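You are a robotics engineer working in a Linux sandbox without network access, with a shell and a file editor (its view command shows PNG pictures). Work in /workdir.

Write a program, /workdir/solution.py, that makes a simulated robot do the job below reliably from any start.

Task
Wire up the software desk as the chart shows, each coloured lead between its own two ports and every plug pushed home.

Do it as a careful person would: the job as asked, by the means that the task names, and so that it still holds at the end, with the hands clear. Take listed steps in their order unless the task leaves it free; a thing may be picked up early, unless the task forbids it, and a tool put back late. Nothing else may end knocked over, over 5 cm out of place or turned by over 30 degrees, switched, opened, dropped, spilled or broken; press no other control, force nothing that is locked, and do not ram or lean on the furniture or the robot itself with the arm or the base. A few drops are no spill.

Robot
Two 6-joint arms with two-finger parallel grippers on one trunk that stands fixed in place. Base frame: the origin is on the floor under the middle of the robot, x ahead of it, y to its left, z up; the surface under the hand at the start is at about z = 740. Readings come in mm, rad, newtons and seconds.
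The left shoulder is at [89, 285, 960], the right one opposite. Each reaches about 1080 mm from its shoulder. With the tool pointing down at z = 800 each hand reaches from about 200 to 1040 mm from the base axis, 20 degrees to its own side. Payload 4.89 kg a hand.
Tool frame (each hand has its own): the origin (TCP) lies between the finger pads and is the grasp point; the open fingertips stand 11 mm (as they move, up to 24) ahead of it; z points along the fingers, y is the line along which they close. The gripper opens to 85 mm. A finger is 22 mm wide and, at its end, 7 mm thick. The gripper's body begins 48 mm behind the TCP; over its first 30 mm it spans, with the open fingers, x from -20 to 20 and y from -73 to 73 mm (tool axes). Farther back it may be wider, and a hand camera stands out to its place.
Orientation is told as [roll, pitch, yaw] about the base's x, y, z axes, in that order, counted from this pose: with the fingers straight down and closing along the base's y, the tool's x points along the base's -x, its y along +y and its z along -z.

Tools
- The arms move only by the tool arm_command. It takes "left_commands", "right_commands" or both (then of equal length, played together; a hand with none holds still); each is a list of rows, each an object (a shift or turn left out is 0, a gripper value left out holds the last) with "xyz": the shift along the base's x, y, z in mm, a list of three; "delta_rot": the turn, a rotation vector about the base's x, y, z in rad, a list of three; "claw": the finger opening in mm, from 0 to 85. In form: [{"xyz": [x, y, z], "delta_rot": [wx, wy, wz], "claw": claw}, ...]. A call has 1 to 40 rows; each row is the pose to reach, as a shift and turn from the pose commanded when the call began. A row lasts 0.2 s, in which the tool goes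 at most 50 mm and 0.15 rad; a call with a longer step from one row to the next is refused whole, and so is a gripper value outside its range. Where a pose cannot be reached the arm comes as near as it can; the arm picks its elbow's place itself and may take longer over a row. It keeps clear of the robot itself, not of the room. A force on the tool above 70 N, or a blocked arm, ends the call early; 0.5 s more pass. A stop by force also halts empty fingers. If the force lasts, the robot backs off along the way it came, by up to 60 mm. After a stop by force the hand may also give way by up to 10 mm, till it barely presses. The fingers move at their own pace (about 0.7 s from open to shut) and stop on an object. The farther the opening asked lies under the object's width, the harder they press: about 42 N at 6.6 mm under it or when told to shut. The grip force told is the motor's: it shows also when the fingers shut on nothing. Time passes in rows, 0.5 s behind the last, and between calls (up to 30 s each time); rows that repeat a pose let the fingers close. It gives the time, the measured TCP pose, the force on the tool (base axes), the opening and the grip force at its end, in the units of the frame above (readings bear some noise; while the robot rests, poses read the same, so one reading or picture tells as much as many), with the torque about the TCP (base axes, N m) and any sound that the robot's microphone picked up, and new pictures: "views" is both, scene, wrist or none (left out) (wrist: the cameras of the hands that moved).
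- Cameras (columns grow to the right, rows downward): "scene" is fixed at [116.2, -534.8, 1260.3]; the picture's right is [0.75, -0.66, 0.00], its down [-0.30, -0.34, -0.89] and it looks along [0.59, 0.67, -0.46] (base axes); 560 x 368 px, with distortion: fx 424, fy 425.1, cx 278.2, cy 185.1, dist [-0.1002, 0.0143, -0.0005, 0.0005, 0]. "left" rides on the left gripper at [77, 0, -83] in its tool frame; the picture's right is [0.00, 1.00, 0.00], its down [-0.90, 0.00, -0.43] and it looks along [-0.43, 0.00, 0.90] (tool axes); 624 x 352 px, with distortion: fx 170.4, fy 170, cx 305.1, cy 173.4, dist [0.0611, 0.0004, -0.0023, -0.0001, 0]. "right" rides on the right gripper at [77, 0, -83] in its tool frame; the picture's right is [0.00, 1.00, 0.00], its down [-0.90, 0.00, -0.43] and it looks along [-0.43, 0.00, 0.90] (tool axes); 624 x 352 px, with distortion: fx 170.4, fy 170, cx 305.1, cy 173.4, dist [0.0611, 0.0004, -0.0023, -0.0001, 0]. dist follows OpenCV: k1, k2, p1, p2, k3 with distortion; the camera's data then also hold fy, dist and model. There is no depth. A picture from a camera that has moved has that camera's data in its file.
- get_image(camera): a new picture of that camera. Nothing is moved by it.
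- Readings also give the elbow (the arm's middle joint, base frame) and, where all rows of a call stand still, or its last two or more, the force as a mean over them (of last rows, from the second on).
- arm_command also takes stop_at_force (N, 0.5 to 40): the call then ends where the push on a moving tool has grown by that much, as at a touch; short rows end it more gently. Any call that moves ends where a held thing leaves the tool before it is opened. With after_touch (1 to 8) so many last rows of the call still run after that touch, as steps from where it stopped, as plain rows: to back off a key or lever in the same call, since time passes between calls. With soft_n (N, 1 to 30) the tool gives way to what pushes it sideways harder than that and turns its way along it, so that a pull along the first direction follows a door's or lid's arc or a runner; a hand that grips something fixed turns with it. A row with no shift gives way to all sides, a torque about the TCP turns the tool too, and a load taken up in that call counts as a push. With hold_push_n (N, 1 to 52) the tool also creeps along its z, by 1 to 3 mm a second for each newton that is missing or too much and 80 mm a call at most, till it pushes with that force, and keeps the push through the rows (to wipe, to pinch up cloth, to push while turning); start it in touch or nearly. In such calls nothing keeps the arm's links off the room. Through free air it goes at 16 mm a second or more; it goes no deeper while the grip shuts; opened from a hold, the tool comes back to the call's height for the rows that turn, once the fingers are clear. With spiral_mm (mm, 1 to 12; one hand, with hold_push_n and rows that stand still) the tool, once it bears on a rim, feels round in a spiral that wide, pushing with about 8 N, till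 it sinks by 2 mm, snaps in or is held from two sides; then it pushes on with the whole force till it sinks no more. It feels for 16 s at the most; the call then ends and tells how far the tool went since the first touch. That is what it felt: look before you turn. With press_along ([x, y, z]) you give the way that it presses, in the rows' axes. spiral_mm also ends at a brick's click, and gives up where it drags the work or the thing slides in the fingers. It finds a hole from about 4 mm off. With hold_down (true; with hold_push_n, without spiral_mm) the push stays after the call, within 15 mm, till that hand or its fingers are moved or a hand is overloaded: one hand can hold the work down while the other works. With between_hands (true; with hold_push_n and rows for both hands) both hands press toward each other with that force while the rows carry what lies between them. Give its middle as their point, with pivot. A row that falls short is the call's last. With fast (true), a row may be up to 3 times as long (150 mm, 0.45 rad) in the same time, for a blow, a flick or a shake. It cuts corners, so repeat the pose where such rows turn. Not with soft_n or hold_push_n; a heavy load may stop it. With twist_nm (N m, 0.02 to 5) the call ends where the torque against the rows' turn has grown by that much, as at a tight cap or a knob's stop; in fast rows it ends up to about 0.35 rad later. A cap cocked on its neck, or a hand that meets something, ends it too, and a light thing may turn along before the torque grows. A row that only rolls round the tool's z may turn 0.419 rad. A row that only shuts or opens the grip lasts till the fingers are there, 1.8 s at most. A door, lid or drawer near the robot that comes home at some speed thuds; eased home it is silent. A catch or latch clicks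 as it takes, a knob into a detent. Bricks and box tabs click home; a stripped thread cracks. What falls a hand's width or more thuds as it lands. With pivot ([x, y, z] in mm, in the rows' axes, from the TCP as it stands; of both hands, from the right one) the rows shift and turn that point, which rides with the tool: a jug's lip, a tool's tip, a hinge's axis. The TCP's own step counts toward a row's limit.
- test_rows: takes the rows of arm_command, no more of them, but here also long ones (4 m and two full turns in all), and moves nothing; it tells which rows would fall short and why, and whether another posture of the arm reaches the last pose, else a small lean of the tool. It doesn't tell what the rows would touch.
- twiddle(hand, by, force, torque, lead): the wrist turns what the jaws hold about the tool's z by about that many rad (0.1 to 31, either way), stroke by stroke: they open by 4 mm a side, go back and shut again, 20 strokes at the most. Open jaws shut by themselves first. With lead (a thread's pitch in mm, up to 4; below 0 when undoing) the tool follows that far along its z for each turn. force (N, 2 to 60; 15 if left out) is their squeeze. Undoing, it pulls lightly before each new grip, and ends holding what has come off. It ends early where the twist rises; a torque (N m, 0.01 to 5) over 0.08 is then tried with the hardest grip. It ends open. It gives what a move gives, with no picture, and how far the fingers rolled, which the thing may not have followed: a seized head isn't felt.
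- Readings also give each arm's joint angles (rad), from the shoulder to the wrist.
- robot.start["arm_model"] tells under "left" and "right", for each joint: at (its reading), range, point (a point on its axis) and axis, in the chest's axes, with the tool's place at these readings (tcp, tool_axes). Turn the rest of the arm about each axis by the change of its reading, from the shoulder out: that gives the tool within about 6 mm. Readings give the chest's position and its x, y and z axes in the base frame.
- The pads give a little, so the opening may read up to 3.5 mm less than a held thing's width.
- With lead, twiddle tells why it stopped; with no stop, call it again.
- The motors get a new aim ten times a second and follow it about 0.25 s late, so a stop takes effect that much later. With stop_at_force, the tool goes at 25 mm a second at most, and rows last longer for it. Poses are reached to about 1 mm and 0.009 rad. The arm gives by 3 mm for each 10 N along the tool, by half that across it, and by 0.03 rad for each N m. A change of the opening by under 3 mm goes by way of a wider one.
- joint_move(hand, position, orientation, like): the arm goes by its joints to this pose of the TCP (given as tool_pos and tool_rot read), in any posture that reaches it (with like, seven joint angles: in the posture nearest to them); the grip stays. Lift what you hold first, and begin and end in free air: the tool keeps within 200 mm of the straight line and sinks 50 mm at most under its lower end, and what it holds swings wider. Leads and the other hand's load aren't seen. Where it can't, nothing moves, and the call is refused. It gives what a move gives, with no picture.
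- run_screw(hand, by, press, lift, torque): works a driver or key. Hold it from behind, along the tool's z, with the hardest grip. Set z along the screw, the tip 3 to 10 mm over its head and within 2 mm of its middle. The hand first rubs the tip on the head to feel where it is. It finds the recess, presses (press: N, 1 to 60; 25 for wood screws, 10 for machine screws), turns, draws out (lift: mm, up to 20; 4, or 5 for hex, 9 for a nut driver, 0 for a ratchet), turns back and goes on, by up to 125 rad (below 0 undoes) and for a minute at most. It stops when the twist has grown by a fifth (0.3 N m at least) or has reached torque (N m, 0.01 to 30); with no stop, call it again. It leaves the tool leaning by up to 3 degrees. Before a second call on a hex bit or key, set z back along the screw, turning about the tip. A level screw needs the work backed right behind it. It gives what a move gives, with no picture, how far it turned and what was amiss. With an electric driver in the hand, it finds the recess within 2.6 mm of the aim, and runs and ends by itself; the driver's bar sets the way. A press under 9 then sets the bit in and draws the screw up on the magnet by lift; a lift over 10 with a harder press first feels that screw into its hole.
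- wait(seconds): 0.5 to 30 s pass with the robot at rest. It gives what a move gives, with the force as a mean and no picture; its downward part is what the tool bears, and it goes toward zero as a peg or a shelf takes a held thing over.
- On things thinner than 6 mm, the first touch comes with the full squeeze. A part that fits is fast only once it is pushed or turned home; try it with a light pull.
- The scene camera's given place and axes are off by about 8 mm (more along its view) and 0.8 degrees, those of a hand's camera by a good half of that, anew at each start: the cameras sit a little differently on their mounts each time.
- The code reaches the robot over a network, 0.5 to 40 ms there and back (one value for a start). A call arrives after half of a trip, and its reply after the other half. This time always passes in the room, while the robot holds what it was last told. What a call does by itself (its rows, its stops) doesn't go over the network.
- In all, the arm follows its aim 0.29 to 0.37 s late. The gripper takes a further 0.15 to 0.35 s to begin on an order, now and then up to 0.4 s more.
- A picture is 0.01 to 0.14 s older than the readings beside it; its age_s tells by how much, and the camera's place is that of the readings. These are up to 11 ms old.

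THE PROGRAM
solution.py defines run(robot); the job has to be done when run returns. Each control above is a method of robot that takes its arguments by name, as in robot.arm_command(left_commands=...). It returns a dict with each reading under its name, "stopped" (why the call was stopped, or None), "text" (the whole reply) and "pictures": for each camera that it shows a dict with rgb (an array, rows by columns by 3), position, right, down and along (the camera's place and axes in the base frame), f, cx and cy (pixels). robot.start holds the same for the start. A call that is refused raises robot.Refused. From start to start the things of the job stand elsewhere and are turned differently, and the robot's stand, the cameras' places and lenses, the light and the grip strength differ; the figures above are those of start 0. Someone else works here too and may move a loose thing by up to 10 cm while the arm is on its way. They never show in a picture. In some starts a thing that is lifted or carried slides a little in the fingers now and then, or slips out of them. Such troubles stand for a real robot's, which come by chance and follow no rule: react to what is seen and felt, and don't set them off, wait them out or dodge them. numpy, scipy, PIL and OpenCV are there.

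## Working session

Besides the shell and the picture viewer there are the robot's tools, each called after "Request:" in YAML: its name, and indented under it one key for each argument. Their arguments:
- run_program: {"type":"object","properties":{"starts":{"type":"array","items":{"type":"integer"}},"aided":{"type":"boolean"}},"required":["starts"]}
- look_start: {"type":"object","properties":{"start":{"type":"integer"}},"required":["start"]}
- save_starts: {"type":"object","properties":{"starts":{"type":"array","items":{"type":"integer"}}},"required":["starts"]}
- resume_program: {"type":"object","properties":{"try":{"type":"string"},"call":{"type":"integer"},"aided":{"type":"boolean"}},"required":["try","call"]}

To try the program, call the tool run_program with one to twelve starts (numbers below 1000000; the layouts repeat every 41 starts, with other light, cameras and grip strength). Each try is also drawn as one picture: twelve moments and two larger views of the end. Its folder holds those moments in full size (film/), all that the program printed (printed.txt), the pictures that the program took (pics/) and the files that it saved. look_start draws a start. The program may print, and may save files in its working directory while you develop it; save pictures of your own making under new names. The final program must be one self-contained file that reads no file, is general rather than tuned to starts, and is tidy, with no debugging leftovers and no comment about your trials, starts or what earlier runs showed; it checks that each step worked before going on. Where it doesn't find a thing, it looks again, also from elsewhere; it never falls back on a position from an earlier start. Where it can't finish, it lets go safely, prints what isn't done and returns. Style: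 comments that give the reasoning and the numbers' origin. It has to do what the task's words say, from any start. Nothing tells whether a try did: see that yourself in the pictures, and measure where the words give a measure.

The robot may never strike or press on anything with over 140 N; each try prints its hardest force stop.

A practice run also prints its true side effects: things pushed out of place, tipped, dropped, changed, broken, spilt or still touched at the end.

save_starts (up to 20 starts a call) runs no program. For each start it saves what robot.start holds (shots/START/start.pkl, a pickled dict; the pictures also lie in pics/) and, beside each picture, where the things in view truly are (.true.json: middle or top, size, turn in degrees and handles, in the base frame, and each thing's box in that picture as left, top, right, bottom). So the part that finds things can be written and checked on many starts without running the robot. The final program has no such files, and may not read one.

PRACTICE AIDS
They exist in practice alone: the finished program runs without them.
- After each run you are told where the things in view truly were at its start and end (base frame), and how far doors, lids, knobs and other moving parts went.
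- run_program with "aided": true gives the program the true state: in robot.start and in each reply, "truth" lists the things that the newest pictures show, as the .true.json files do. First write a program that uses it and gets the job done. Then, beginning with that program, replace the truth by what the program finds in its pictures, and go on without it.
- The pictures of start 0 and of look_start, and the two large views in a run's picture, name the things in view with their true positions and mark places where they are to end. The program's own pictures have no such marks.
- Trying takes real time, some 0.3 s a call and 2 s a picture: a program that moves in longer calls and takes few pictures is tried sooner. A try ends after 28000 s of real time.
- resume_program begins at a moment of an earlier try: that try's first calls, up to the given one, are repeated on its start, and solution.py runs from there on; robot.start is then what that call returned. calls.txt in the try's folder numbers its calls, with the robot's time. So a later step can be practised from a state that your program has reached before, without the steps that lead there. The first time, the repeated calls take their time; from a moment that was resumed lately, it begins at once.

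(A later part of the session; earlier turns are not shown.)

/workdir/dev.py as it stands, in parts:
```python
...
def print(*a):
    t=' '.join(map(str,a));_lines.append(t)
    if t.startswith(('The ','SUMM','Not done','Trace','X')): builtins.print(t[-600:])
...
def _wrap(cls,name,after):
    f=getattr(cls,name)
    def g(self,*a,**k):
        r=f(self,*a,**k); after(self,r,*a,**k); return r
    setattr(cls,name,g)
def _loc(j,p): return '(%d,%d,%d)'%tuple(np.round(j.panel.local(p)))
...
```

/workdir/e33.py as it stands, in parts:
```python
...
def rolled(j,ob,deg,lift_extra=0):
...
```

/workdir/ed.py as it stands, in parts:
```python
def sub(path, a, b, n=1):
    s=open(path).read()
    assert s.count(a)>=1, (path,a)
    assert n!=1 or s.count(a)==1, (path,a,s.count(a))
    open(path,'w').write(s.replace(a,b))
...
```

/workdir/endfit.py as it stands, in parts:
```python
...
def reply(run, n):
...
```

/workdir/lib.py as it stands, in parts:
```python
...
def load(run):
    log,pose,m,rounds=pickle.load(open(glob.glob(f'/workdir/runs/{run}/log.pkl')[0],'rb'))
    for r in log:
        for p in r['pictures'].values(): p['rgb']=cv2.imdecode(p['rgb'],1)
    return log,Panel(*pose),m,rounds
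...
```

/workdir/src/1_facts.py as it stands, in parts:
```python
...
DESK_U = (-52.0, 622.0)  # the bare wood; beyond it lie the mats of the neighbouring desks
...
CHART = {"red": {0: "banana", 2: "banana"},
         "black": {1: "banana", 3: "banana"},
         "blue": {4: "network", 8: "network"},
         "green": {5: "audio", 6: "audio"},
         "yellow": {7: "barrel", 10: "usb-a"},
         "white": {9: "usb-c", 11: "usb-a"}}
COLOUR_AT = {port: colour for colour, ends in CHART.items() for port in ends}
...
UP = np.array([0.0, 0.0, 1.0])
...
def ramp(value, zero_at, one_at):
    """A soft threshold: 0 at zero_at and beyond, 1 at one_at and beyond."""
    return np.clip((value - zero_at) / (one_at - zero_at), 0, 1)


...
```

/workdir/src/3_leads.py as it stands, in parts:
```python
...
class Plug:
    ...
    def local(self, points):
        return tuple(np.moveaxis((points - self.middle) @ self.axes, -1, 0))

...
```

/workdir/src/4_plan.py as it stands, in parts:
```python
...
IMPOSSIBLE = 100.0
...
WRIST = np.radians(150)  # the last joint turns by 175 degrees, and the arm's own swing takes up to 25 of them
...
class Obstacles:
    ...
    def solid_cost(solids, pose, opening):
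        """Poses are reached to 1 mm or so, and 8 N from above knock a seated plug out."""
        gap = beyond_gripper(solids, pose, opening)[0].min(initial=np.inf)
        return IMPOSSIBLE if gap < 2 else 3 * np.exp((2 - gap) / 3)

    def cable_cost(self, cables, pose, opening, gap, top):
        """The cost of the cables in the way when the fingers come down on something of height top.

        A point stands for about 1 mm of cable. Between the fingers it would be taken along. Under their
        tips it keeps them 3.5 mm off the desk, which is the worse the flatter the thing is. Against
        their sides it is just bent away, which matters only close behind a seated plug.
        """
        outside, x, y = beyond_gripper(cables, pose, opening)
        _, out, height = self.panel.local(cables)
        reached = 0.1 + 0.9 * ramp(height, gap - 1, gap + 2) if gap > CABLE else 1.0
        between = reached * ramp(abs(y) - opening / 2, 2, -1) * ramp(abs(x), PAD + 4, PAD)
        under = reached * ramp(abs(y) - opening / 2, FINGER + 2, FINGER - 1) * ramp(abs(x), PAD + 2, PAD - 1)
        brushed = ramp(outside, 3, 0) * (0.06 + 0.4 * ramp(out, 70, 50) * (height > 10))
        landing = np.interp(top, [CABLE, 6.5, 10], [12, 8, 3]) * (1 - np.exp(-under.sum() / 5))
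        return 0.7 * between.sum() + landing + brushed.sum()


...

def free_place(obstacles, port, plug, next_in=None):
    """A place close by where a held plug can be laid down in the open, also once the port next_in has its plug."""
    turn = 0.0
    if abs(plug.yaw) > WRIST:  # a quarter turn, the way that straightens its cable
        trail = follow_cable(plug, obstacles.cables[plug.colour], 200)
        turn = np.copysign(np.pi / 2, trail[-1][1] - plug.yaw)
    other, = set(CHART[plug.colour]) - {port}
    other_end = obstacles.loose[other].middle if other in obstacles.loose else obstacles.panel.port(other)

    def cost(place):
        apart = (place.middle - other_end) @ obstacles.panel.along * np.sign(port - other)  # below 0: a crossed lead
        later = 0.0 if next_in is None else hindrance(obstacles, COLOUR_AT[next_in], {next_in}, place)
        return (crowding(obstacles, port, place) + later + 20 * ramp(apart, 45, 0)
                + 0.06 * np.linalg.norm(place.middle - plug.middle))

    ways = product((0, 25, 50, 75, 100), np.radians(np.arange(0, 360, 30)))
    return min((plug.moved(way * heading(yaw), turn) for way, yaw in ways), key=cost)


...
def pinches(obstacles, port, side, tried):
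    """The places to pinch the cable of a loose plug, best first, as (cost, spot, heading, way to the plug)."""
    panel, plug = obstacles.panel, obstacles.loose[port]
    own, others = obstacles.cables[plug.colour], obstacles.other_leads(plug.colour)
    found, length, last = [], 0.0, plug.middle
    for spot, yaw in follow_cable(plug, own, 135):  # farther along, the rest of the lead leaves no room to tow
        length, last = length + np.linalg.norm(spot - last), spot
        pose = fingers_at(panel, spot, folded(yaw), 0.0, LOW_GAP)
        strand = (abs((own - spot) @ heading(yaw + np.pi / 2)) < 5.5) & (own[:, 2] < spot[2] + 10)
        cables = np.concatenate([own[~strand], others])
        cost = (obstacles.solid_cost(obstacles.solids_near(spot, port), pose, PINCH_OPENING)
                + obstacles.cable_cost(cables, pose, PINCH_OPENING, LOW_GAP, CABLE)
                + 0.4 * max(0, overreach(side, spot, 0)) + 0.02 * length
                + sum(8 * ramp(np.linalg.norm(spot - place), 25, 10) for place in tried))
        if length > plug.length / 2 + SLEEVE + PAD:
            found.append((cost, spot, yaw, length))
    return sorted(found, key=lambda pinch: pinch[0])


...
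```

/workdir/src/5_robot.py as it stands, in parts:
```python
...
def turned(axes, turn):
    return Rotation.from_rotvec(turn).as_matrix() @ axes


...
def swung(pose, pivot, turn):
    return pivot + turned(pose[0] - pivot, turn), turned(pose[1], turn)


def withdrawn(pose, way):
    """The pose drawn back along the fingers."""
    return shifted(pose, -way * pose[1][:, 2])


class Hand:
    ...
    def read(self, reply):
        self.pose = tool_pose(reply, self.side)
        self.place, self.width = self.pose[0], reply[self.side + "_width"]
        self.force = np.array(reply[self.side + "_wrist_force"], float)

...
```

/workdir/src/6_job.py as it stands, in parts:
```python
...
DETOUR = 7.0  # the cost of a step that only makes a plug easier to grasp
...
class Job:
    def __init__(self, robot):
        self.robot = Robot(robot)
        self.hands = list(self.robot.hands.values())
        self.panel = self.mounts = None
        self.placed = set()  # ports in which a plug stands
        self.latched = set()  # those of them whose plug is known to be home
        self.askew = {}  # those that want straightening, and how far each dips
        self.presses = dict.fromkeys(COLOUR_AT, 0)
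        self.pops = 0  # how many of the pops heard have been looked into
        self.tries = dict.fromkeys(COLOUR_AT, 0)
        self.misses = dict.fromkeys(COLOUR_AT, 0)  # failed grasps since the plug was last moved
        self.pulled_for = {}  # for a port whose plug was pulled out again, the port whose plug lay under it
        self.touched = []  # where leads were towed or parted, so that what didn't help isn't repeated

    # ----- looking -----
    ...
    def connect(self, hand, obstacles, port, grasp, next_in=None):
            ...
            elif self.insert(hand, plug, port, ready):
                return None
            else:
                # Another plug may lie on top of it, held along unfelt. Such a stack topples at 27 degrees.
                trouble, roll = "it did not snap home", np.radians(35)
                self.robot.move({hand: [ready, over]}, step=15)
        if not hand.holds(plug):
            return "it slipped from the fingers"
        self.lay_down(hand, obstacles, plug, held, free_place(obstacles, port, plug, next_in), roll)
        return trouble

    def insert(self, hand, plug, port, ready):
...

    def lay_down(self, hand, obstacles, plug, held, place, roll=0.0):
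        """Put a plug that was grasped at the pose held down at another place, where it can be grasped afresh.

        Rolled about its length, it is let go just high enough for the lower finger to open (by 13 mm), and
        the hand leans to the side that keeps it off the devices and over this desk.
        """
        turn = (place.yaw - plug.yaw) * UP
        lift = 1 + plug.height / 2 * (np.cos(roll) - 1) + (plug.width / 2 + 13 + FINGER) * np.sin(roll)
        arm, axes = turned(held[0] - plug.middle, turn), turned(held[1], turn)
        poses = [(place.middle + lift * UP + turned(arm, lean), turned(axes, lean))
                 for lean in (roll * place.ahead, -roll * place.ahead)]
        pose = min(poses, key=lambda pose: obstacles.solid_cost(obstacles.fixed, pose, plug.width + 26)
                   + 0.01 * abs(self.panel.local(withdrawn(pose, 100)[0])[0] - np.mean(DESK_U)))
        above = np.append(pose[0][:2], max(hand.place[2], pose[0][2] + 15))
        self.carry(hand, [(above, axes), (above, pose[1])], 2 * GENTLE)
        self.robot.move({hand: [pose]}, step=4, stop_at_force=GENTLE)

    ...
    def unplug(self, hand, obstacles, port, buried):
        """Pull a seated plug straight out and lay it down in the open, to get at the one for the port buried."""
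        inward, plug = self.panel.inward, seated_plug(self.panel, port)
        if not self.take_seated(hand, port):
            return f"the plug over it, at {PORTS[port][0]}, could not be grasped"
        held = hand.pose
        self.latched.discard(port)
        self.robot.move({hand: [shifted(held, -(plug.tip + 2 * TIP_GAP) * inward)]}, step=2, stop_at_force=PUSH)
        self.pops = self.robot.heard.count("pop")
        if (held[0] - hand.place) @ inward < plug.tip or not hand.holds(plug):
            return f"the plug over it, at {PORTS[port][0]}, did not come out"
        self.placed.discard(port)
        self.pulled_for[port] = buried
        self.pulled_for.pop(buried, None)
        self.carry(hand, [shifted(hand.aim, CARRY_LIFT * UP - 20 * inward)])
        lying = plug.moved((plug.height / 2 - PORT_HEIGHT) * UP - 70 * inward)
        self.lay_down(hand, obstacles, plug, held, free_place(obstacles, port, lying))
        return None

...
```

```bash
cd /workdir && cat build.sh; cat dev.py | head -90; echo ------; cat eroll9.py; echo -----; for d in runs/03[2-7]*; do echo "== $d"; grep '^X' $d/printed.txt | cut -c1-170 | head -12; done | head -90
```

```text
#!/bin/sh
cd /workdir; cat src/[1-6]*.py > solution.py; [ "$1" = final ] || cat dev.py $1 >> solution.py; python -m py_compile solution.py && wc -l solution.py


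# ================= DEV ONLY =================
import pickle, time, traceback, builtins
_lines=[]
def print(*a):
    t=' '.join(map(str,a));_lines.append(t)
    if t.startswith(('The ','SUMM','Not done','Trace','X')): builtins.print(t[-600:])
class _Spy:
    def __init__(s, robot):
        s.r=robot; s.start=robot.start; s.Refused=robot.Refused; s.log=[]; s.n=0
    def arm_command(s, **a):
        r=s.r.arm_command(**a); s.n+=1
        q={k:v for k,v in r.items() if k!='pictures'}
        q['pictures']={c:{**p,'rgb':cv2.imencode('.png',np.asarray(p['rgb']))[1]} for c,p in r['pictures'].items()}
        q['args']=a; q['n']=s.n; s.log.append(q)
        ex=[l for l in r['text'].split('\n') if l.startswith(('heard','stopped','the left tool','the right tool','row ')) or 'short' in l]
        ex=[l.replace('; the commanded pose is now the measured one','').replace('it sank and bears again, or is held from two sides','sank') for l in ex]
        if ex: print('     #%d'%s.n,' | '.join(ex)[:260])
        return r
def _wrap(cls,name,after):
    f=getattr(cls,name)
    def g(self,*a,**k):
        r=f(self,*a,**k); after(self,r,*a,**k); return r
    setattr(cls,name,g)
def _loc(j,p): return '(%d,%d,%d)'%tuple(np.round(j.panel.local(p)))
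_rounds=[]
def _sv(j,r):
    _rounds.append((j.robot.robot.n,set(j.placed),{k:(p.colour,p.kind,p.middle,p.yaw,p.on_edge,p.dip) for k,p in r.loose.items()}))
    print('#%d r%d t=%d seated'%(j.robot.robot.n,len(_rounds)-1,j.robot.reply['clock']),sorted(j.placed),'loose',' '.join('%d:%.2f'%(k,p.fit) for k,p in r.loose.items()))
_wrap(Job,'survey',_sv)
_c=Job.connect
def _connect(j,hand,ob,port,g,next_in=None):
    plug=ob.loose[port]
    print('  connect' if next_in is None else '  ASIDE for %d:'%next_in,port,plug.colour,hand.side,_loc(j,plug.middle),'yaw %d %s| gap %.1f sweep %s back %.1f tilt %d sw %d open %d cost %.1f'%(np.degrees(plug.yaw),'EDGE'*plug.on_edge+('DIP%d'%np.degrees(plug.dip))*bool(abs(plug.dip)>.02),g.gap,None if g.sweep is None else g.sweep[:2].round(),g.back,round(np.degrees(g.tilt)),round(np.degrees(g.swivel)),g.opening,g.cost))
    return _c(j,hand,ob,port,g,next_in)
Job.connect=_connect
_wrap(Job,'take',lambda j,r,h,pose,w,s:print('    take #%d'%j.robot.robot.n,r,'off',np.round(h.place-pose[0],1),'w',h.width,'F',j.robot.reply[h.side+'_wrist_force']))
_wrap(Job,'tow',lambda j,r,h,p,a,b:print('  TOW',p,_loc(j,a[0]),_loc(j,b[0]),r))
_wrap(Job,'part',lambda j,r,h,p,a:print('  PART',p,_loc(j,a[0]),r))
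_wrap(Job,'unplug',lambda j,r,h,o,p,b:print('  UNPLUG',p,'for',b,r))
_wrap(Job,'press_home',lambda j,r,h,p:print('  PRESS',p,r))
_wrap(Job,'insert',lambda j,r,h,plug,port,ready:print('    insert #%d'%j.robot.robot.n,r,'past home',np.round(h.place-ready[0]-(plug.tip+5)*j.panel.inward,1),'w',h.width))
_wrap(Job,'find_devices',lambda j,r:print('panel',j.panel.pose.round(3) if j.panel else None))
_run=run
def run(robot):
    spy=_Spy(robot); jobs=[]
    init=Job.__init__
    def keep(self,r): init(self,r); jobs.append(self)
    Job.__init__=keep
    t=time.time()
    try: _run(spy)
    except Exception: print(traceback.format_exc())
    finally:
        Job.__init__=init
        j=jobs[0]
        print('SUMMARY seated %d tries %s tows %d pops %d clock %d real %d cpu %d'%(len(j.latched),{k:v for k,v in j.tries.items() if v>1},len(j.touched),j.robot.heard.count('pop'),j.robot.reply['clock'],time.time()-t,time.process_time()))
        open('dev.txt','w').write('\n'.join(_lines)+'\n')
        pickle.dump((spy.log,j.panel.pose if j.panel else None,j.mounts,_rounds),open('log.pkl','wb'))
------
def tell(j,tag,port=9):
    ob=j.survey(); p=ob.loose.get(port)
    print('X',tag,'#%d'%j.robot.robot.n,p and ('EDGE' if p.on_edge else 'flat',np.round(j.panel.local(p.middle),1),round(np.degrees(p.yaw)),round(np.degrees(p.dip)),round(float(p.fit),2)))
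    return ob
def rolled(j,ob,deg,port=9):
    hand=j.hand_for(ob.loose[port].middle)
    grasp=best_grasp(ob,port,hand.side)
    plug,trouble=j.pick(hand,port,ob.loose[port],grasp)
    print('X pick',trouble,hand.width,plug.on_edge)
    if not trouble:
        held=hand.pose
        j.carry(hand,[withdrawn(held,50)])
        place=free_place(ob,port,plug); roll=np.radians(abs(deg))
        turn = (place.yaw - plug.yaw) * UP
        lift = 1 + plug.height / 2 * (np.cos(roll) - 1) + (plug.width / 2 + 13 + FINGER) * np.sin(roll)
        arm, axes = turned(held[0] - plug.middle, turn), turned(held[1], turn)
        lean=np.radians(deg)*place.ahead
        pose=(place.middle + lift * UP + turned(arm, lean), turned(axes, lean))
        above = np.append(pose[0][:2], max(hand.place[2], pose[0][2] + 15))
        j.carry(hand, [(above, axes), (above, pose[1])], 2 * GENTLE)
        j.robot.move({hand: [pose]}, step=4, stop_at_force=GENTLE,views='wrist')
        print('X down #%d'%j.robot.robot.n,j.robot.reply['stopped'],np.round(hand.place-pose[0],1))
        w=hand.width
        j.robot.grip(hand,w+26)
        j.robot.command(**{hand.side+'_commands':[{}]},views='wrist')
        j.robot.move({hand:[withdrawn(hand.aim,30)]},step=15,views='wrist')
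    j.leave(hand)

def abuse(j,ob,kind,port=9):
    hand=j.hands[1]
    grasp=best_grasp(ob,port,hand.side)
    plug,trouble=j.pick(hand,port,ob.loose[port],grasp)
    print('X pick',trouble,hand.width)
    if not trouble:
        held=hand.pose; P=j.panel
        def at(u,out,h,yaw,roll):
            yaw=P.yaw+np.radians(yaw); a=turned(attitude(yaw,grasp.tilt),np.radians(roll)*heading(yaw))
            return P.point(u,out,h)-20*a[:,2],a
        ok=j.carry(hand,[shifted(held,35*UP),at(350,180,45,70,0),at(235,235,45,115,0),at(235,235,45,115,kind)],4)
        ok2=j.carry(hand,[at(340,150,45,60,kind),at(440,90,40,0,kind),at(490,80,40,-50,kind*.8)],4)
        j.robot.move({hand:[at(470,100,22,-20,kind)]},step=4,stop_at_force=GENTLE,views='wrist')
        print('X down #%d'%j.robot.robot.n,ok,ok2,j.robot.reply['stopped'])
    j.leave(hand)
def _run(robot):
    j=Job(robot); j.find_devices()
    ob=tell(j,'start')
    for kind in [-55,-55,55,55]:
        if 9 not in ob.loose or ob.loose[9].fit<LEAST_FIT or ob.loose[9].on_edge and ob.loose[9].fit>.72: break
        abuse(j,ob,kind); ob=tell(j,kind)
-----
== runs/032_start115
X start #88 ('flat', array([420.2,  97.5,   4.7]), 38, 7, 0.64)
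X ('_connect', 'it did not snap home') #108 ('flat', array([452.3,  60.6,   5.4]), 13, 0, 0.92)
X ('_connect', 'it did not snap home') #127 ('flat', array([441.4,  68.1,   5.3]), 16, 0, 0.92)
X ('_connect', 'it did not snap home') #143 ('flat', array([438.1,  71.4,   3.2]), 18, 0, 0.91)
X ('_connect', 'it did not snap home') #160 ('flat', array([437.5,  75.4,   3.2]), 18, 0, 0.92)
== runs/032_start156
X start #87 ('flat', array([419.2,  93.3,   4.3]), 40, -5, 0.66)
X ('_connect', 'the fingers closed on 0.0 mm') #108 ('flat', array([406. ,  96.1,   3.2]), 47, 0, 0.57)
X ('_connect', 'it did not snap home') #128 ('flat', array([434.5,  66.2,   5.3]), 21, 0, 0.88)
X ('_connect', 'it did not snap home') #146 ('flat', array([428. ,  81.8,   6.2]), 25, 0, 0.91)
X ('_connect', 'it did not snap home') #164 ('flat', array([433.2,  72.9,   5.6]), 20, 0, 0.9)
== runs/032_start197
X start #88 ('flat', array([420.5,  95.2,   4.5]), 37, 6, 0.77)
X ('_connect', 'it did not snap home') #108 ('flat', array([452.2,  66.3,   5.5]), 15, 0, 0.91)
X ('_connect', 'it did not snap home') #125 ('flat', array([446. ,  63.2,   3.2]), 14, 0, 0.89)
X ('_connect', 'it did not snap home') #141 ('flat', array([437.2,  77.9,   5.6]), 16, 0, 0.91)
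X ('_connect', 'it did not snap home') #158 ('flat', array([446.4,  78. ,   3.2]), 12, 0, 0.91)
== runs/032_start74
X start #96 ('flat', array([416.9,  89.8,   4.6]), 36, 7, 0.63)
X ('_connect', 'it did not snap home') #115 ('flat', array([448.5,  57.8,   3.2]), 13, 0, 0.92)
X ('_connect', 'it did not snap home') #131 ('flat', array([443.7,  58.3,   3.2]), 13, 0, 0.91)
X ('_connect', 'it did not snap home') #148 ('flat', array([440.5,  67.2,   3.2]), 14, 0, 0.91)
X ('_connect', 'it did not snap home') #164 ('flat', array([440.3,  67.9,   3.2]), 12, 0, 0.91)
== runs/033_start115
X start #13 ('flat', array([448. ,  60.9,   5.4]), 15, 0, 0.92)
X lifted True [470.  71.  46.]
X (140, 0, 0, False) #26 ('flat', array([460.8,  32.9,   3.2]), -3, 0, 0.91)
X lifted True [470.  69.  45.]
X (140, -15, -40, False) #40 ('flat', array([487.5,  37. ,   6.1]), -59, 0, 0.92)
X lifted True [460.  69. 120.]
X (120, 0, -50, True) #52 ('flat', array([477.4,  19.4,   6.7]), -46, 4, 0.91)
X lifted True [459.  70. 150.]
X (150, 20, 0, True) #64 ('flat', array([506.3,  19.6,   4.6]), -46, 6, 0.9)
X pick something was in the fingers' way
X (150, 0, 40, True) #74 ('flat', array([505.8,  19.1,   6.8]), -48, 7, 0.91)
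X pick something was in the fingers' way
== runs/034_start115
X start #13 ('flat', array([447.9,  60.7,   3.2]), 15, 0, 0.92)
X down #20 True None
X (490, 90, -80, 50) #25 ('flat', array([444.9,  30.1,   3.2]), -11, 0, 0.88)
X pick something was in the fingers' way
X (500, 100, -100, 55) #33 ('flat', array([445. ,  29.9,   3.2]), -11, 0, 0.91)
X down #41 True None
X (470, 100, 80, 50) #46 ('flat', array([431.7,  47.7,   5.3]), 40, 0, 0.9)
X down #53 True None
X (490, 100, -90, 55) #58 ('flat', array([470.3,  22.5,   5.8]), -25, 2, 0.91)
X down #65 True None
X (510, 110, -110, 55) #70 ('flat', array([507.5,  16.4,   6. ]), -39, 2, 0.91)
== runs/035_start115
X start #13 ('flat', array([448. ,  60.8,   5.6]), 15, 0, 0.92)
X down #22 True None
X (140, -150, 0) #27 ('flat', array([511.9,  88. ,   9. ]), 16, 15, 0.76)
X down #39 True None
X (140, -150, -60) #46 ('flat', array([483. , 122.9,   9.1]), -60, -11, 0.43)
== runs/036_start115
X start #13 ('flat', array([417.9,  93.5,   3.2]), 38, 0, 0.67)
X None #32 None
== runs/037_start74
X start #8 ('flat', array([431.3, 118.8,   3.2]), 20, 0, 0.88)
X pick None 12.0
X down #17 True False None
X -55 #24 ('flat', array([473. ,  88.7,   5.7]), 2, 0, 0.91)
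X pick None 11.8
X down #35 True False None
X -55 #40 ('flat', array([424.7,  72.3,   5.5]), 20, 0, 0.91)
X pick None 12.1
X down #48 True True None
X 55 #53 ('flat', array([454.6,  83.3,   5.5]), 7, 0, 0.91)
X pick None 12.2
X down #62 True True None
```

```bash
cd /workdir && python -c "
from PIL import Image
im=Image.open('runs/027_start33/film.png').convert('RGB');print(im.size)
a=im.crop((1040,770,1200,890)).resize((800,600),Image.LANCZOS)
b=im.crop((340,740,460,860)).resize((600,600),Image.LANCZOS)
o=Image.new('RGB',(1400,600));o.paste(a,(0,0));o.paste(b,(800,0));o.save('v/a.png')"; grep -h -i -E 'chart|board|sign|micros' shots/0/pics/*.true.json | head; python - <<'E'
import json,glob
for f in glob.glob('/workdir/shots/1/pics/*.true.json')[:1]:
    d=json.load(open(f)); 
    for t in (d if isinstance(d,list) else d.get('things',d)):
        print(str(t)[:160])
E
```

```text
(1280, 1000)
{'name': 'red patch lead', 'centre': [679.0, 123.0, 743.0], 'corners': [[602.0, 121.0, 742.0], [765.0, 81.0, 745.0], [775.0, 123.0, 745.0], [610.0, 157.0, 742.0
{'name': 'red banana plug', 'centre': [805.0, 117.0, 745.0], 'size': [10.0, 10.0, 49.0], 'yaw': -103.0, 'tilt': 90, 'foot_top_z': [740.0, 750.0], 'box': [280, 1
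{'name': 'red banana plug', 'centre': [795.0, 74.0, 745.0], 'size': [10.0, 10.0, 49.0], 'yaw': -103.0, 'tilt': 90, 'foot_top_z': [740.0, 750.0], 'box': [283, 20
{'name': 'black patch lead', 'centre': [680.0, 311.0, 743.0], 'corners': [[604.0, 321.0, 742.0], [759.0, 256.0, 745.0], [775.0, 297.0, 745.0], [617.0, 355.0, 74
{'name': 'black banana plug', 'centre': [803.0, 286.0, 745.0], 'size': [10.0, 10.0, 49.0], 'yaw': -111.0, 'tilt': 90, 'foot_top_z': [740.0, 750.0], 'box': [256,
{'name': 'black banana plug', 'centre': [787.0, 245.0, 745.0], 'size': [10.0, 10.0, 49.0], 'yaw': -111.0, 'tilt': 90, 'foot_top_z': [740.0, 750.0], 'box': [256,
{'name': 'blue patch lead', 'centre': [578.0, -79.0, 744.0], 'corners': [[499.0, -83.0, 742.0], [505.0, -115.0, 742.0], [676.0, -75.0, 746.0], [664.0, -34.0, 74
{'name': 'blue network plug', 'centre': [689.0, -27.0, 745.0], 'size': [14.0, 11.0, 41.0], 'yaw': -75.0, 'tilt': 90, 'foot_top_z': [740.0, 751.0], 'box': [266, 
{'name': 'blue network plug', 'centre': [702.0, -69.0, 746.0], 'size': [14.0, 11.0, 41.0], 'yaw': -77.0, 'tilt': 88, 'foot_top_z': [740.0, 752.0], 'box': [278, 
{'name': 'green patch lead', 'centre': [608.0, 38.0, 742.0], 'corners': [[528.0, 25.0, 742.0], [702.0, 12.0, 744.0], [705.0, 56.0, 744.0], [530.0, 58.0, 742.0]]
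{'name': 'green audio plug', 'centre': [731.0, 54.0, 744.0], 'size': [9.0, 9.0, 41.0], 'yaw': -93.0, 'tilt': 90, 'foot_top_z': [740.0, 749.0], 'box': [266, 211,
{'name': 'green audio plug', 'centre': [729.0, 11.0, 744.0], 'size': [9.0, 9.0, 41.0], 'yaw': -93.0, 'tilt': 90, 'foot_top_z': [740.0, 749.0], 'box': [273, 222,
{'name': 'yellow patch lead', 'centre': [563.0, -220.0, 742.0], 'corners': [[484.0, -216.0, 742.0], [648.0, -268.0, 744.0], [661.0, -226.0, 745.0], [495.0, -181
{'name': 'yellow barrel plug', 'centre': [685.0, -233.0, 745.0], 'size': [10.0, 10.0, 38.0], 'yaw': -106.0, 'tilt': 90, 'foot_top_z': [740.0, 750.0], 'box': [30
{'name': 'yellow usb plug', 'centre': [672.0, -275.0, 744.0], 'size': [16.0, 8.0, 37.0], 'yaw': -106.0, 'tilt': 90, 'foot_top_z': [740.0, 748.0], 'box': [308, 3
{'name': 'white patch lead', 'centre': [681.0, -116.0, 742.0], 'corners': [[608.0, -84.0, 742.0], [742.0, -190.0, 744.0], [772.0, -157.0, 743.0], [629.0, -55.0,
```

View /workdir/v/a.png

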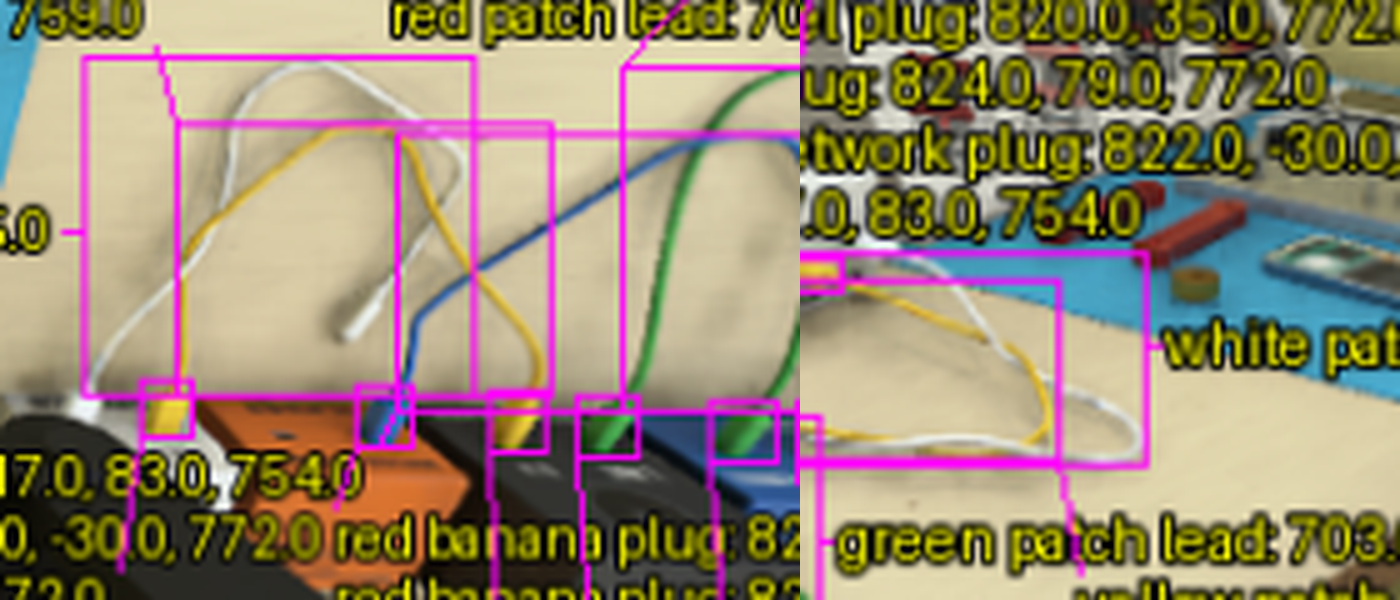

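```bash
cd /workdir && cat ed.py && python - <<'E'
exec(open('ed.py').read())
sub(P,'''def free_place(obstacles, port, plug, next_in=None):
    """A place close by where a held plug can be laid down in the open, also once the port next_in has its plug."""
''','''def repetition(spot, tried):
    """The cost of trying again at a spot what has been tried at these places."""
    return sum(8 * ramp(np.linalg.norm(spot - place), 25, 10) for place in tried)


def free_place(obstacles, port, plug, next_in=None, tried=()):
    """A place close by where a held plug can be laid down in the open, also once the port next_in has its plug."""
''')
sub(P,'''                + 0.06 * np.linalg.norm(place.middle - plug.middle))

    ways''','''                + 0.06 * np.linalg.norm(place.middle - plug.middle) + repetition(place.middle, tried))

    ways''')
sub(P,'''0.02 * length
                + sum(8 * ramp(np.linalg.norm(spot - place), 25, 10) for place in tried))''','''0.02 * length + repetition(spot, tried))''')
sub(J,'''        self.touched = []  # where leads were towed or parted, so that what didn't help isn't repeated
''','''        self.rolled = dict.fromkeys(COLOUR_AT, 0.0)  # how the plug was rolled when it was last laid down
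        self.touched = []  # where leads were towed, parted or rolled, so that what didn't help isn't repeated
''')
sub(J,'''        self.lay_down(hand, obstacles, plug, held, free_place(obstacles, port, plug, next_in), roll)
        return trouble
''','''        place = free_place(obstacles, port, plug, next_in, self.touched if plug.on_edge else ())
        if plug.on_edge:
            self.touched.append(place.middle)
        self.lay_down(hand, obstacles, port, plug, held, place, roll)
        return trouble
''')
sub(J,'''    def lay_down(self, hand, obstacles, plug, held, place, roll=0.0):''','''    def lay_down(self, hand, obstacles, port, plug, held, place, roll=0.0):''')
sub(J,'''        the hand leans to the side that keeps it off the devices and over this desk.
''','''        the hand leans to the side that keeps it off the devices and over this desk. A twist in the cable
        may set a plug on its edge again, so such a one is rolled the other way than before, if there is room.
''')
sub(J,'''        poses = [(place.middle + lift * UP + turned(arm, lean), turned(axes, lean))
                 for lean in (roll * place.ahead, -roll * place.ahead)]
        pose = min(poses, key=lambda pose: obstacles.solid_cost(obstacles.fixed, pose, plug.width + 26)
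                   + 0.01 * abs(self.panel.local(withdrawn(pose, 100)[0])[0] - np.mean(DESK_U)))
''','''        middle = place.middle + lift * UP
        poses = {way: swung((middle + arm, axes), middle, way * place.ahead) for way in (roll, -roll)}
        self.rolled[port] = min(poses, key=lambda way: obstacles.leaning_cost(poses[way], plug.width + 26)
                                + DETOUR * (plug.on_edge and way * self.rolled[port] > 0))
        pose = poses[self.rolled[port]]
''')
sub(J,'''self.lay_down(hand, obstacles, plug, held, free_place(obstacles, port, lying))''','''self.lay_down(hand, obstacles, port, plug, held, free_place(obstacles, port, lying))''')
sub(P,'''    def cable_cost(self, cables''','''    def leaning_cost(self, pose, opening):
        """The cost of a hand that leans sideways, with its wrist 250 mm behind the TCP.

        The wrist feels nothing, so above all it stays off the chart and the tall things on the desk to the left.
        """
        u, out, _ = self.panel.local(pose[0] - 250 * pose[1][:, 2])
        return (self.solid_cost(self.fixed, pose, opening) + 0.004 * abs(u - np.mean(DESK_U))
                + 2 * IMPOSSIBLE * (ramp(u, DESK_U[0], DESK_U[0] - 100) + ramp(out, 0, -200)))

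    def cable_cost(self, cables''')
E
python - <<'E'
import pickle,numpy as np
s=pickle.load(open('/workdir/shots/1/start.pkl','rb'))
m=s['arm_model']['right']
print(m if len(str(m))<2500 else str(m)[:2500])
E
sed -n 1,60p src/3_leads.py
```

```text
def sub(path, a, b, n=1):
    s=open(path).read()
    assert s.count(a)>=1, (path,a)
    assert n!=1 or s.count(a)==1, (path,a,s.count(a))
    open(path,'w').write(s.replace(a,b))
F,PA,L,P,R,J=['src/1_facts.py','src/2_panel.py','src/3_leads.py','src/4_plan.py','src/5_robot.py','src/6_job.py']
{'at': [0.11135, -0.05393, 0.0, 1.73486, 1.6811, 1.5708, 0.11135], 'range': [[-2.96706, 2.96706], [-1.65806, 1.95477], [0.0, 0.0], [0.03491, 2.86234], [-1.15192, 4.76475], [-2.96706, 2.96706], [-3.05433, 3.05433]], 'point': [[60.0, -420.0, 0.0], [44.7, -282.9, 0.0], [44.7, -282.9, 0.0], [36.5, -415.6, 424.4], [423.7, -372.3, 381.3], [409.6, -246.1, 381.3], [508.9, -234.9, 281.3]], 'axis': [[0.0, 0.0, 1.0], [-0.1112, 0.9938, 0.0], [0.0, 0.0, 0.0], [-0.1112, 0.9938, 0.0], [0.1112, -0.9938, 0.0], [-0.9938, -0.1112, -0.0001], [0.0001, 0.0001, -1.0]], 'slides': [False, False, False, False, False, False, False], 'tcp': [509.0, -234.9, 139.3], 'tool_axes': [[-1.0, 0.0, -0.0001], [0.0, 1.0, 0.0001], [0.0001, 0.0001, -1.0]]}
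# ---------------------------------------------------------------------------------------------------
# Seeing plugs and cables
# ---------------------------------------------------------------------------------------------------
SURE_FIT, LEAST_FIT = 0.8, 0.55  # a plug in full view fits its outline to 0.9; bare cable to under 0.5


class DeskView(View):
    """A view of the desk, with a map (0 to 1) of each lead's colour and of where the view can be used."""

    def __init__(self, reply, side, panel, mount):
        super().__init__(reply, side)
        self.sight = rays = self.mount(mount).rays()
        down = np.minimum(rays[..., 2], -1e-3)
        u, out, _ = panel.local(self.place + rays * ((panel.desk_z - self.place[2]) / down)[..., None])
        # The devices and the gripper share colours with the leads, and very slanted rays show little.
        usable = (out > 1) & (abs(rays @ panel.along) < -1.2 * down)
        usable[FINGER_ROW:] = False
        self.usable = usable.astype(np.float32)
        self.wood = usable & (u > DESK_U[0]) & (u < DESK_U[1]) & (out < DESK_OUT)

        # Dividing by the wood's own colour takes out the light and the camera's cast.
        image = cv2.GaussianBlur(self.rgb.astype(np.float32), (0, 0), 0.6)
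        image /= np.median(image[self.wood if self.wood.any() else usable], axis=0)
        r, g, b = np.moveaxis(image, -1, 0)
        # The local brightness, so that the arm's soft shadow counts neither as black nor against white.
        shade = cv2.medianBlur(np.uint8(np.clip(image.max(-1) * 128, 0, 255)), 41)
        shade = np.clip(shade / np.float32(128), 0.6, 1.3)
        # Each ramp runs from just above what wood gives to what the middle of a cable gives.
        maps = {"red": ramp((r - np.maximum(g, b)) / (r + 0.1), 0.08, 0.5),
                "green": ramp((g - np.maximum(r, b)) / (g + 0.1), 0.04, 0.34),
                "blue": ramp((b - r) / (b + 0.1), 0.2, 0.6),
                "yellow": np.minimum(ramp((np.minimum(r, g) - b) / (g + 0.1), 0.08, 0.5),
                                     ramp(r / (g + 0.01), 0.5, 0.9))}
        # Against wood any grey is bluish (0.25 on the blue map), so only strong colours rule out black or
        # white. That also tells the grey gloss on a black plug from a shadow, which keeps the wood's hue.
        coloured = np.max(list(maps.values()), axis=0)
        lightness = np.max([r, g, 0.7 * b], axis=0) / shade - 0.13 * ramp((b - r) / (b + 0.01), 0.1, 0.25)
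        maps["black"] = ramp(lightness, 0.64, 0.38) * ramp(coloured, 0.65, 0.3)
        # White is brighter and bluer than wood; so is the blurred rim of a blue lead.
        rim = np.ones((3, 3), np.uint8)
        maps["white"] = (np.minimum(ramp(b / shade, 1.0, 1.3), ramp(b - r, 0, 0.16))
                         * ramp(cv2.dilate(maps["blue"], rim), 0.8, 0.25))
        self.maps = {colour: m.astype(np.float32) for colour, m in maps.items()}
        # Where another lead shows, this one may lie hidden under it: such pixels carry no weight.
        self.weights = {}
        for colour, own in self.maps.items():
            others = cv2.dilate(np.max([m for name, m in self.maps.items() if name != colour], axis=0), rim)
            self.weights[colour] = self.usable * np.maximum(own, ramp(others, 0.8, 0.1))
        self.weights["black"][(u > GROOVE_U[0]) & (u < GROOVE_U[1])] = 0

    def blank(self, plug):
        """Take a seated plug out of its colour's map, so that it isn't mistaken for the lead's other end."""
        outline = cv2.convexHull(np.int32(self.project(plug.edges(behind=SLEEVE / 2, margin=1.5)).round()))
        for images in (self.maps, self.weights):
            cv2.fillConvexPoly(images[plug.colour], outline, 0)

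    def pixel_size(self, points):
        return np.linalg.norm(points - self.place, axis=-1) / self.picture["f"]
```

```bash
cd /workdir && ls runs/039_start238/pics | head -8; python - <<'E'
import json,glob,numpy as np,cv2
from PIL import Image,ImageDraw
f='/workdir/start0/pics/000_scene.png'; c=json.load(open(f[:-4]+'.json')); print({k:v for k,v in c.items() if k!='things'})
fs=sorted(glob.glob('/workdir/runs/039_start238/pics/*_right.png'))[:1]
f=fs[0]; c=json.load(open(f[:-4]+'.json')); print(c)
im=Image.open(f).convert('RGB').resize((1872,1056),Image.LANCZOS); d=ImageDraw.Draw(im)
R=np.array([c['right'],c['down'],c['along']]); p=np.array(c['position'])
K=np.array([[c.get('f',c.get('fx')),0,c['cx']],[0,c['fy'],c['cy']],[0,0,1]])
for back in (0,50,100,150,200):
    pts=np.array([[830+back,y,740.] for y in np.linspace(-330,-220,12)])
    uv=cv2.projectPoints((pts-p)@R.T,np.zeros(3),np.zeros(3),K,np.array(c['dist']))[0][:,0]*3+1
    d.line([tuple(x) for x in uv],fill=(255,0,255)); d.text(tuple(uv[0]),str(back),fill=(255,0,0))
im.rotate(180).save('/workdir/v/a.png')
E
```

```text
000_left.json
000_left.png
000_right.json
000_right.png
000_scene.json
000_scene.png
001_left.json
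001_left.png
{'position': [116.2, -534.8, 1260.3], 'right': [0.7522, -0.659, 0.0], 'down': [-0.3022, -0.345, -0.8886], 'along': [0.5856, 0.6684, -0.4586], 'f': 424.0, 'cx': 278.2, 'cy': 185.1, 'fy': 425.1, 'dist': [-0.1002, 0.0143, -0.0005, 0.0005, 0], 'model': 'radial', 'age_s': 0.059}
{'position': [534.8, -124.7, 1118.9], 'right': [-0.0007, 1.0, 0.0012], 'down': [0.9028, 0.0001, 0.4301], 'along': [0.4301, 0.0015, -0.9028], 'f': 170.4, 'cx': 305.1, 'cy': 173.4, 'fy': 170.0, 'dist': [0.0611, 0.0004, -0.0023, -0.0001, 0], 'model': 'radial', 'age_s': 0.038}
```

View /workdir/v/a.png

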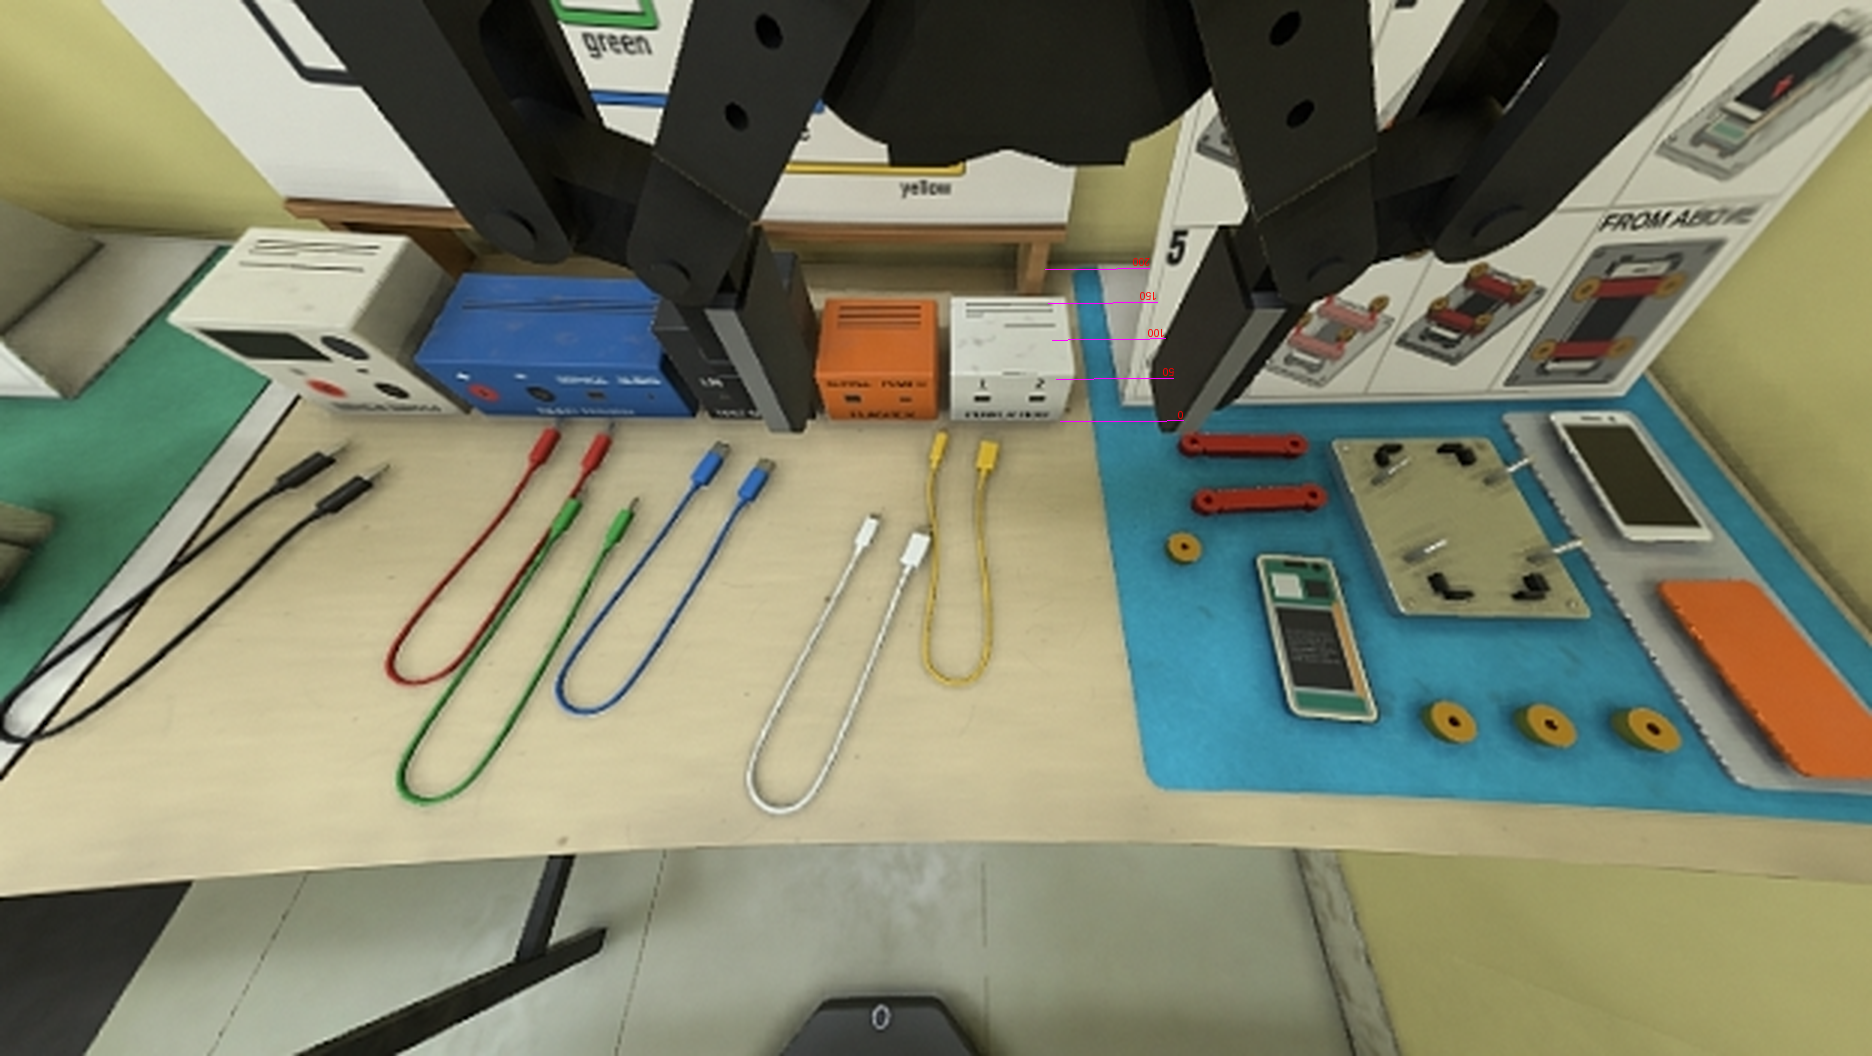

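```bash
cd /workdir && python - <<'E'
exec(open('ed.py').read())
s=open(P).read()
a=s.index('    def leaning_cost'); b=s.index('    def cable_cost')
s=s[:a]+'''    def leaning_cost(self, pose, opening):
        """The cost of a hand that leans sideways. Its wrist can't feel what it touches, and so counts most.

        By the arm model the wrist is 242 mm behind the TCP, and its joints reach 180 mm to the side. Tall things
        stand on the desk to the left, a board in line with the faces on the right, the chart 160 mm behind them.
        """
        u, out, _ = self.panel.local(pose[0] - 242 * pose[1][:, 2])
        too_far = max(0, DESK_U[0] + 180 - u, (60 if u + 180 > DESK_U[1] else -20) - out)
        return too_far + self.solid_cost(self.fixed, pose, opening) + 0.004 * abs(u - np.mean(DESK_U))

'''+s[b:]
open(P,'w').write(s)
E
cat > inj4.py <<'E'

# make the program believe that some plugs stand on their edges, several times in a row
_fake={9:6,8:4,10:4,11:4,4:3}
_pk=Job.pick
def _pick(j,hand,port,plug,grasp):
    plug,trouble=_pk(j,hand,port,plug,grasp)
    other,=set(CHART[plug.colour])-{port}
    if not trouble:
        if plug.on_edge: print('X REAL EDGE',port,hand.width)
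        elif _fake.get(port,0) and other in j.placed:
            _fake[port]-=1; plug.on_edge=True
    return plug,trouble
Job.pick=_pick
_wrap(Job,'lay_down',lambda j,r,h,o,port,plug,held,place,roll=0:print('X lay #%d'%j.robot.robot.n,port,_loc(j,plug.middle),'->',_loc(j,place.middle),'yaw %d roll %d'%(np.degrees(place.yaw),round(np.degrees(j.rolled[port]))),'wrist',_loc(j,withdrawn(h.pose,242)[0]),'pops',j.robot.heard.count('pop'),(j.robot.reply['stopped'] or '')[:30]))
E
./build.sh inj4.py
```

```text
1756 solution.py
```

Request:
resume_program:
  try: "039_start238"
  call: 1

```text
start 238: the program ran to its end; ended at 1310 s after 421 calls; force stops 0; side effects: none; picture: runs/040_start238/film.png
truly, at the start (base frame, mm): red patch lead middle [681.0, 238.0, 743.0]; red banana plug middle [804.0, 233.0, 745.0], turned -98.0 degrees; red banana plug middle [798.0, 189.0, 745.0], turned -98.0 degrees; black patch lead middle [654.0, 430.0, 743.0]; black banana plug middle [777.0, 396.0, 745.0], turned -121.0 degrees; black banana plug middle [755.0, 359.0, 745.0], turned -121.0 degrees; blue patch lead middle [658.0, 114.0, 743.0]; blue network plug middle [779.0, 92.0, 745.0], turned -111.0 degrees; blue network plug middle [764.0, 51.0, 745.0], turned -111.0 degrees; green patch lead middle [611.0, 199.0, 742.0]; green audio plug middle [735.0, 194.0, 744.0], turned -103.0 degrees; green audio plug middle [726.0, 151.0, 744.0], turned -103.0 degrees; yellow patch lead middle [678.0, -120.0, 742.0]; yellow barrel plug middle [801.0, -106.0, 745.0], turned -102.0 degrees; yellow usb plug middle [792.0, -149.0, 744.0], turned -102.0 degrees; white patch lead middle [596.0, -27.0, 742.0]
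truly, at the end (base frame, mm): red patch lead middle [704.0, 317.0, 756.0]; red banana plug middle [822.0, 387.0, 772.0], turned -90.0 degrees; red banana plug middle [822.0, 273.0, 772.0], turned -90.0 degrees; black patch lead middle [703.0, 297.0, 757.0]; black banana plug middle [822.0, 341.0, 772.0], turned -90.0 degrees; black banana plug middle [822.0, 229.0, 772.0], turned -90.0 degrees; blue patch lead middle [715.0, 75.0, 757.0]; blue network plug middle [823.0, 185.0, 772.0], turned -90.0 degrees; blue network plug middle [823.0, -30.0, 772.0], turned -90.0 degrees; green patch lead middle [703.0, 111.0, 755.0]; green audio plug middle [823.0, 141.0, 772.0], turned -90.0 degrees; green audio plug middle [823.0, 79.0, 772.0], turned -90.0 degrees; yellow patch lead middle [711.0, -62.0, 757.0]; yellow barrel plug middle [821.0, 35.0, 772.0], turned -89.0 degrees; yellow usb plug middle [820.0, -143.0, 772.0], turned -91.0 degrees; white patch lead middle [710.0, -148.0, 755.0]
X lay #17 3 (24,82,5) -> (36,104,5) yaw -30 roll 0 wrist (12,146,267) pops 0 
X lay #83 10 (532,40,4) -> (532,90,4) yaw -32 roll 50 wrist (677,238,193) pops 0 
X lay #97 10 (525,81,4) -> (503,93,4) yaw -43 roll 50 wrist (615,263,192) pops 0 
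X lay #112 10 (500,89,4) -> (525,133,4) yaw -51 roll 50 wrist (613,317,193) pops 0 
X lay #165 4 (296,51,6) -> (271,95,6) yaw 21 roll -50 wrist (130,252,185) pops 0 
X lay #198 4 (270,88,6) -> (245,88,6) yaw 36 roll -50 wrist (149,279,184) pops 0 
X lay #211 4 (252,72,6) -> (289,137,6) yaw 39 roll 50 wrist (499,92,184) pops 0 
X lay #270 10 (491,151,4) -> (504,173,4) yaw -93 roll 50 wrist (490,374,192) pops 0 
X lay #311 9 (432,106,3) -> (453,93,3) yaw 47 roll -50 wrist (357,276,190) pops 0 
X lay #345 9 (454,89,3) -> (479,89,3) yaw 44 roll -50 wrist (374,266,191) pops 0 
X lay #359 9 (479,87,3) -> (454,131,3) yaw 41 roll -50 wrist (340,300,193) pops 0 
X lay #372 9 (449,124,3) -> (471,112,3) yaw 53 roll -50 wrist (397,305,192) pops 0 
X lay #386 9 (469,111,3) -> (444,110,3) yaw 54 roll -50 wrist (368,303,189) pops 0 
X lay #399 9 (443,104,3) -> (393,191,3) yaw 54 roll 50 wrist (550,57,192) pops 0 
SUMMARY seated 12 tries {3: 3, 4: 4, 10: 6, 9: 7} tows 15 pops 0 clock 1310 real 1287 cpu 120
```

```bash
cd /workdir && python - <<'E'
exec(open('ed.py').read())
sub(P,'''    turn = 0.0
    if abs(plug.yaw) > WRIST:''','''    turn = (obstacles.panel.yaw - plug.yaw) * plug.on_edge  # pointing at the devices it can be rolled either way
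    if abs(plug.yaw) > WRIST:''')
E
cat > inj5.py <<'E'

# believed and real on-edge plugs
_fake={9:4,8:1,10:3,11:3,4:1}
_pk=Job.pick
_now=[False]
def _pick(j,hand,port,plug,grasp):
    plug,trouble=_pk(j,hand,port,plug,grasp)
    other,=set(CHART[plug.colour])-{port}
    _now[0]=False
    if not trouble:
        if plug.on_edge: print('X REAL EDGE',port,hand.width); _real[port]=0
        elif other in j.placed and (_real.get(port,0) if plug.colour=='blue' else _fake.get(port,0)):
            _fake[port]-=1; _real[port]=_real.get(port,0)-1; plug.on_edge=True; _now[0]=True
    return plug,trouble
_real={4:4,8:4}
Job.pick=_pick
_ld=Job.lay_down
def _lay(j,h,o,port,plug,held,place,roll=0):
    if _now[0] and plug.colour=='blue': roll=np.radians(62)
    _ld(j,h,o,port,plug,held,place,roll)
    print('X lay #%d'%j.robot.robot.n,port,_loc(j,plug.middle),'yaw %d'%np.degrees(plug.yaw),'->',_loc(j,place.middle),'yaw %d roll %d'%(np.degrees(place.yaw),round(np.degrees(j.rolled[port]))),'wrist',_loc(j,withdrawn(h.pose,242)[0]),'pops',j.robot.heard.count('pop'),(j.robot.reply['stopped'] or '')[:30])
Job.lay_down=_lay
E
./build.sh inj5.py
```

```text
1764 solution.py
```

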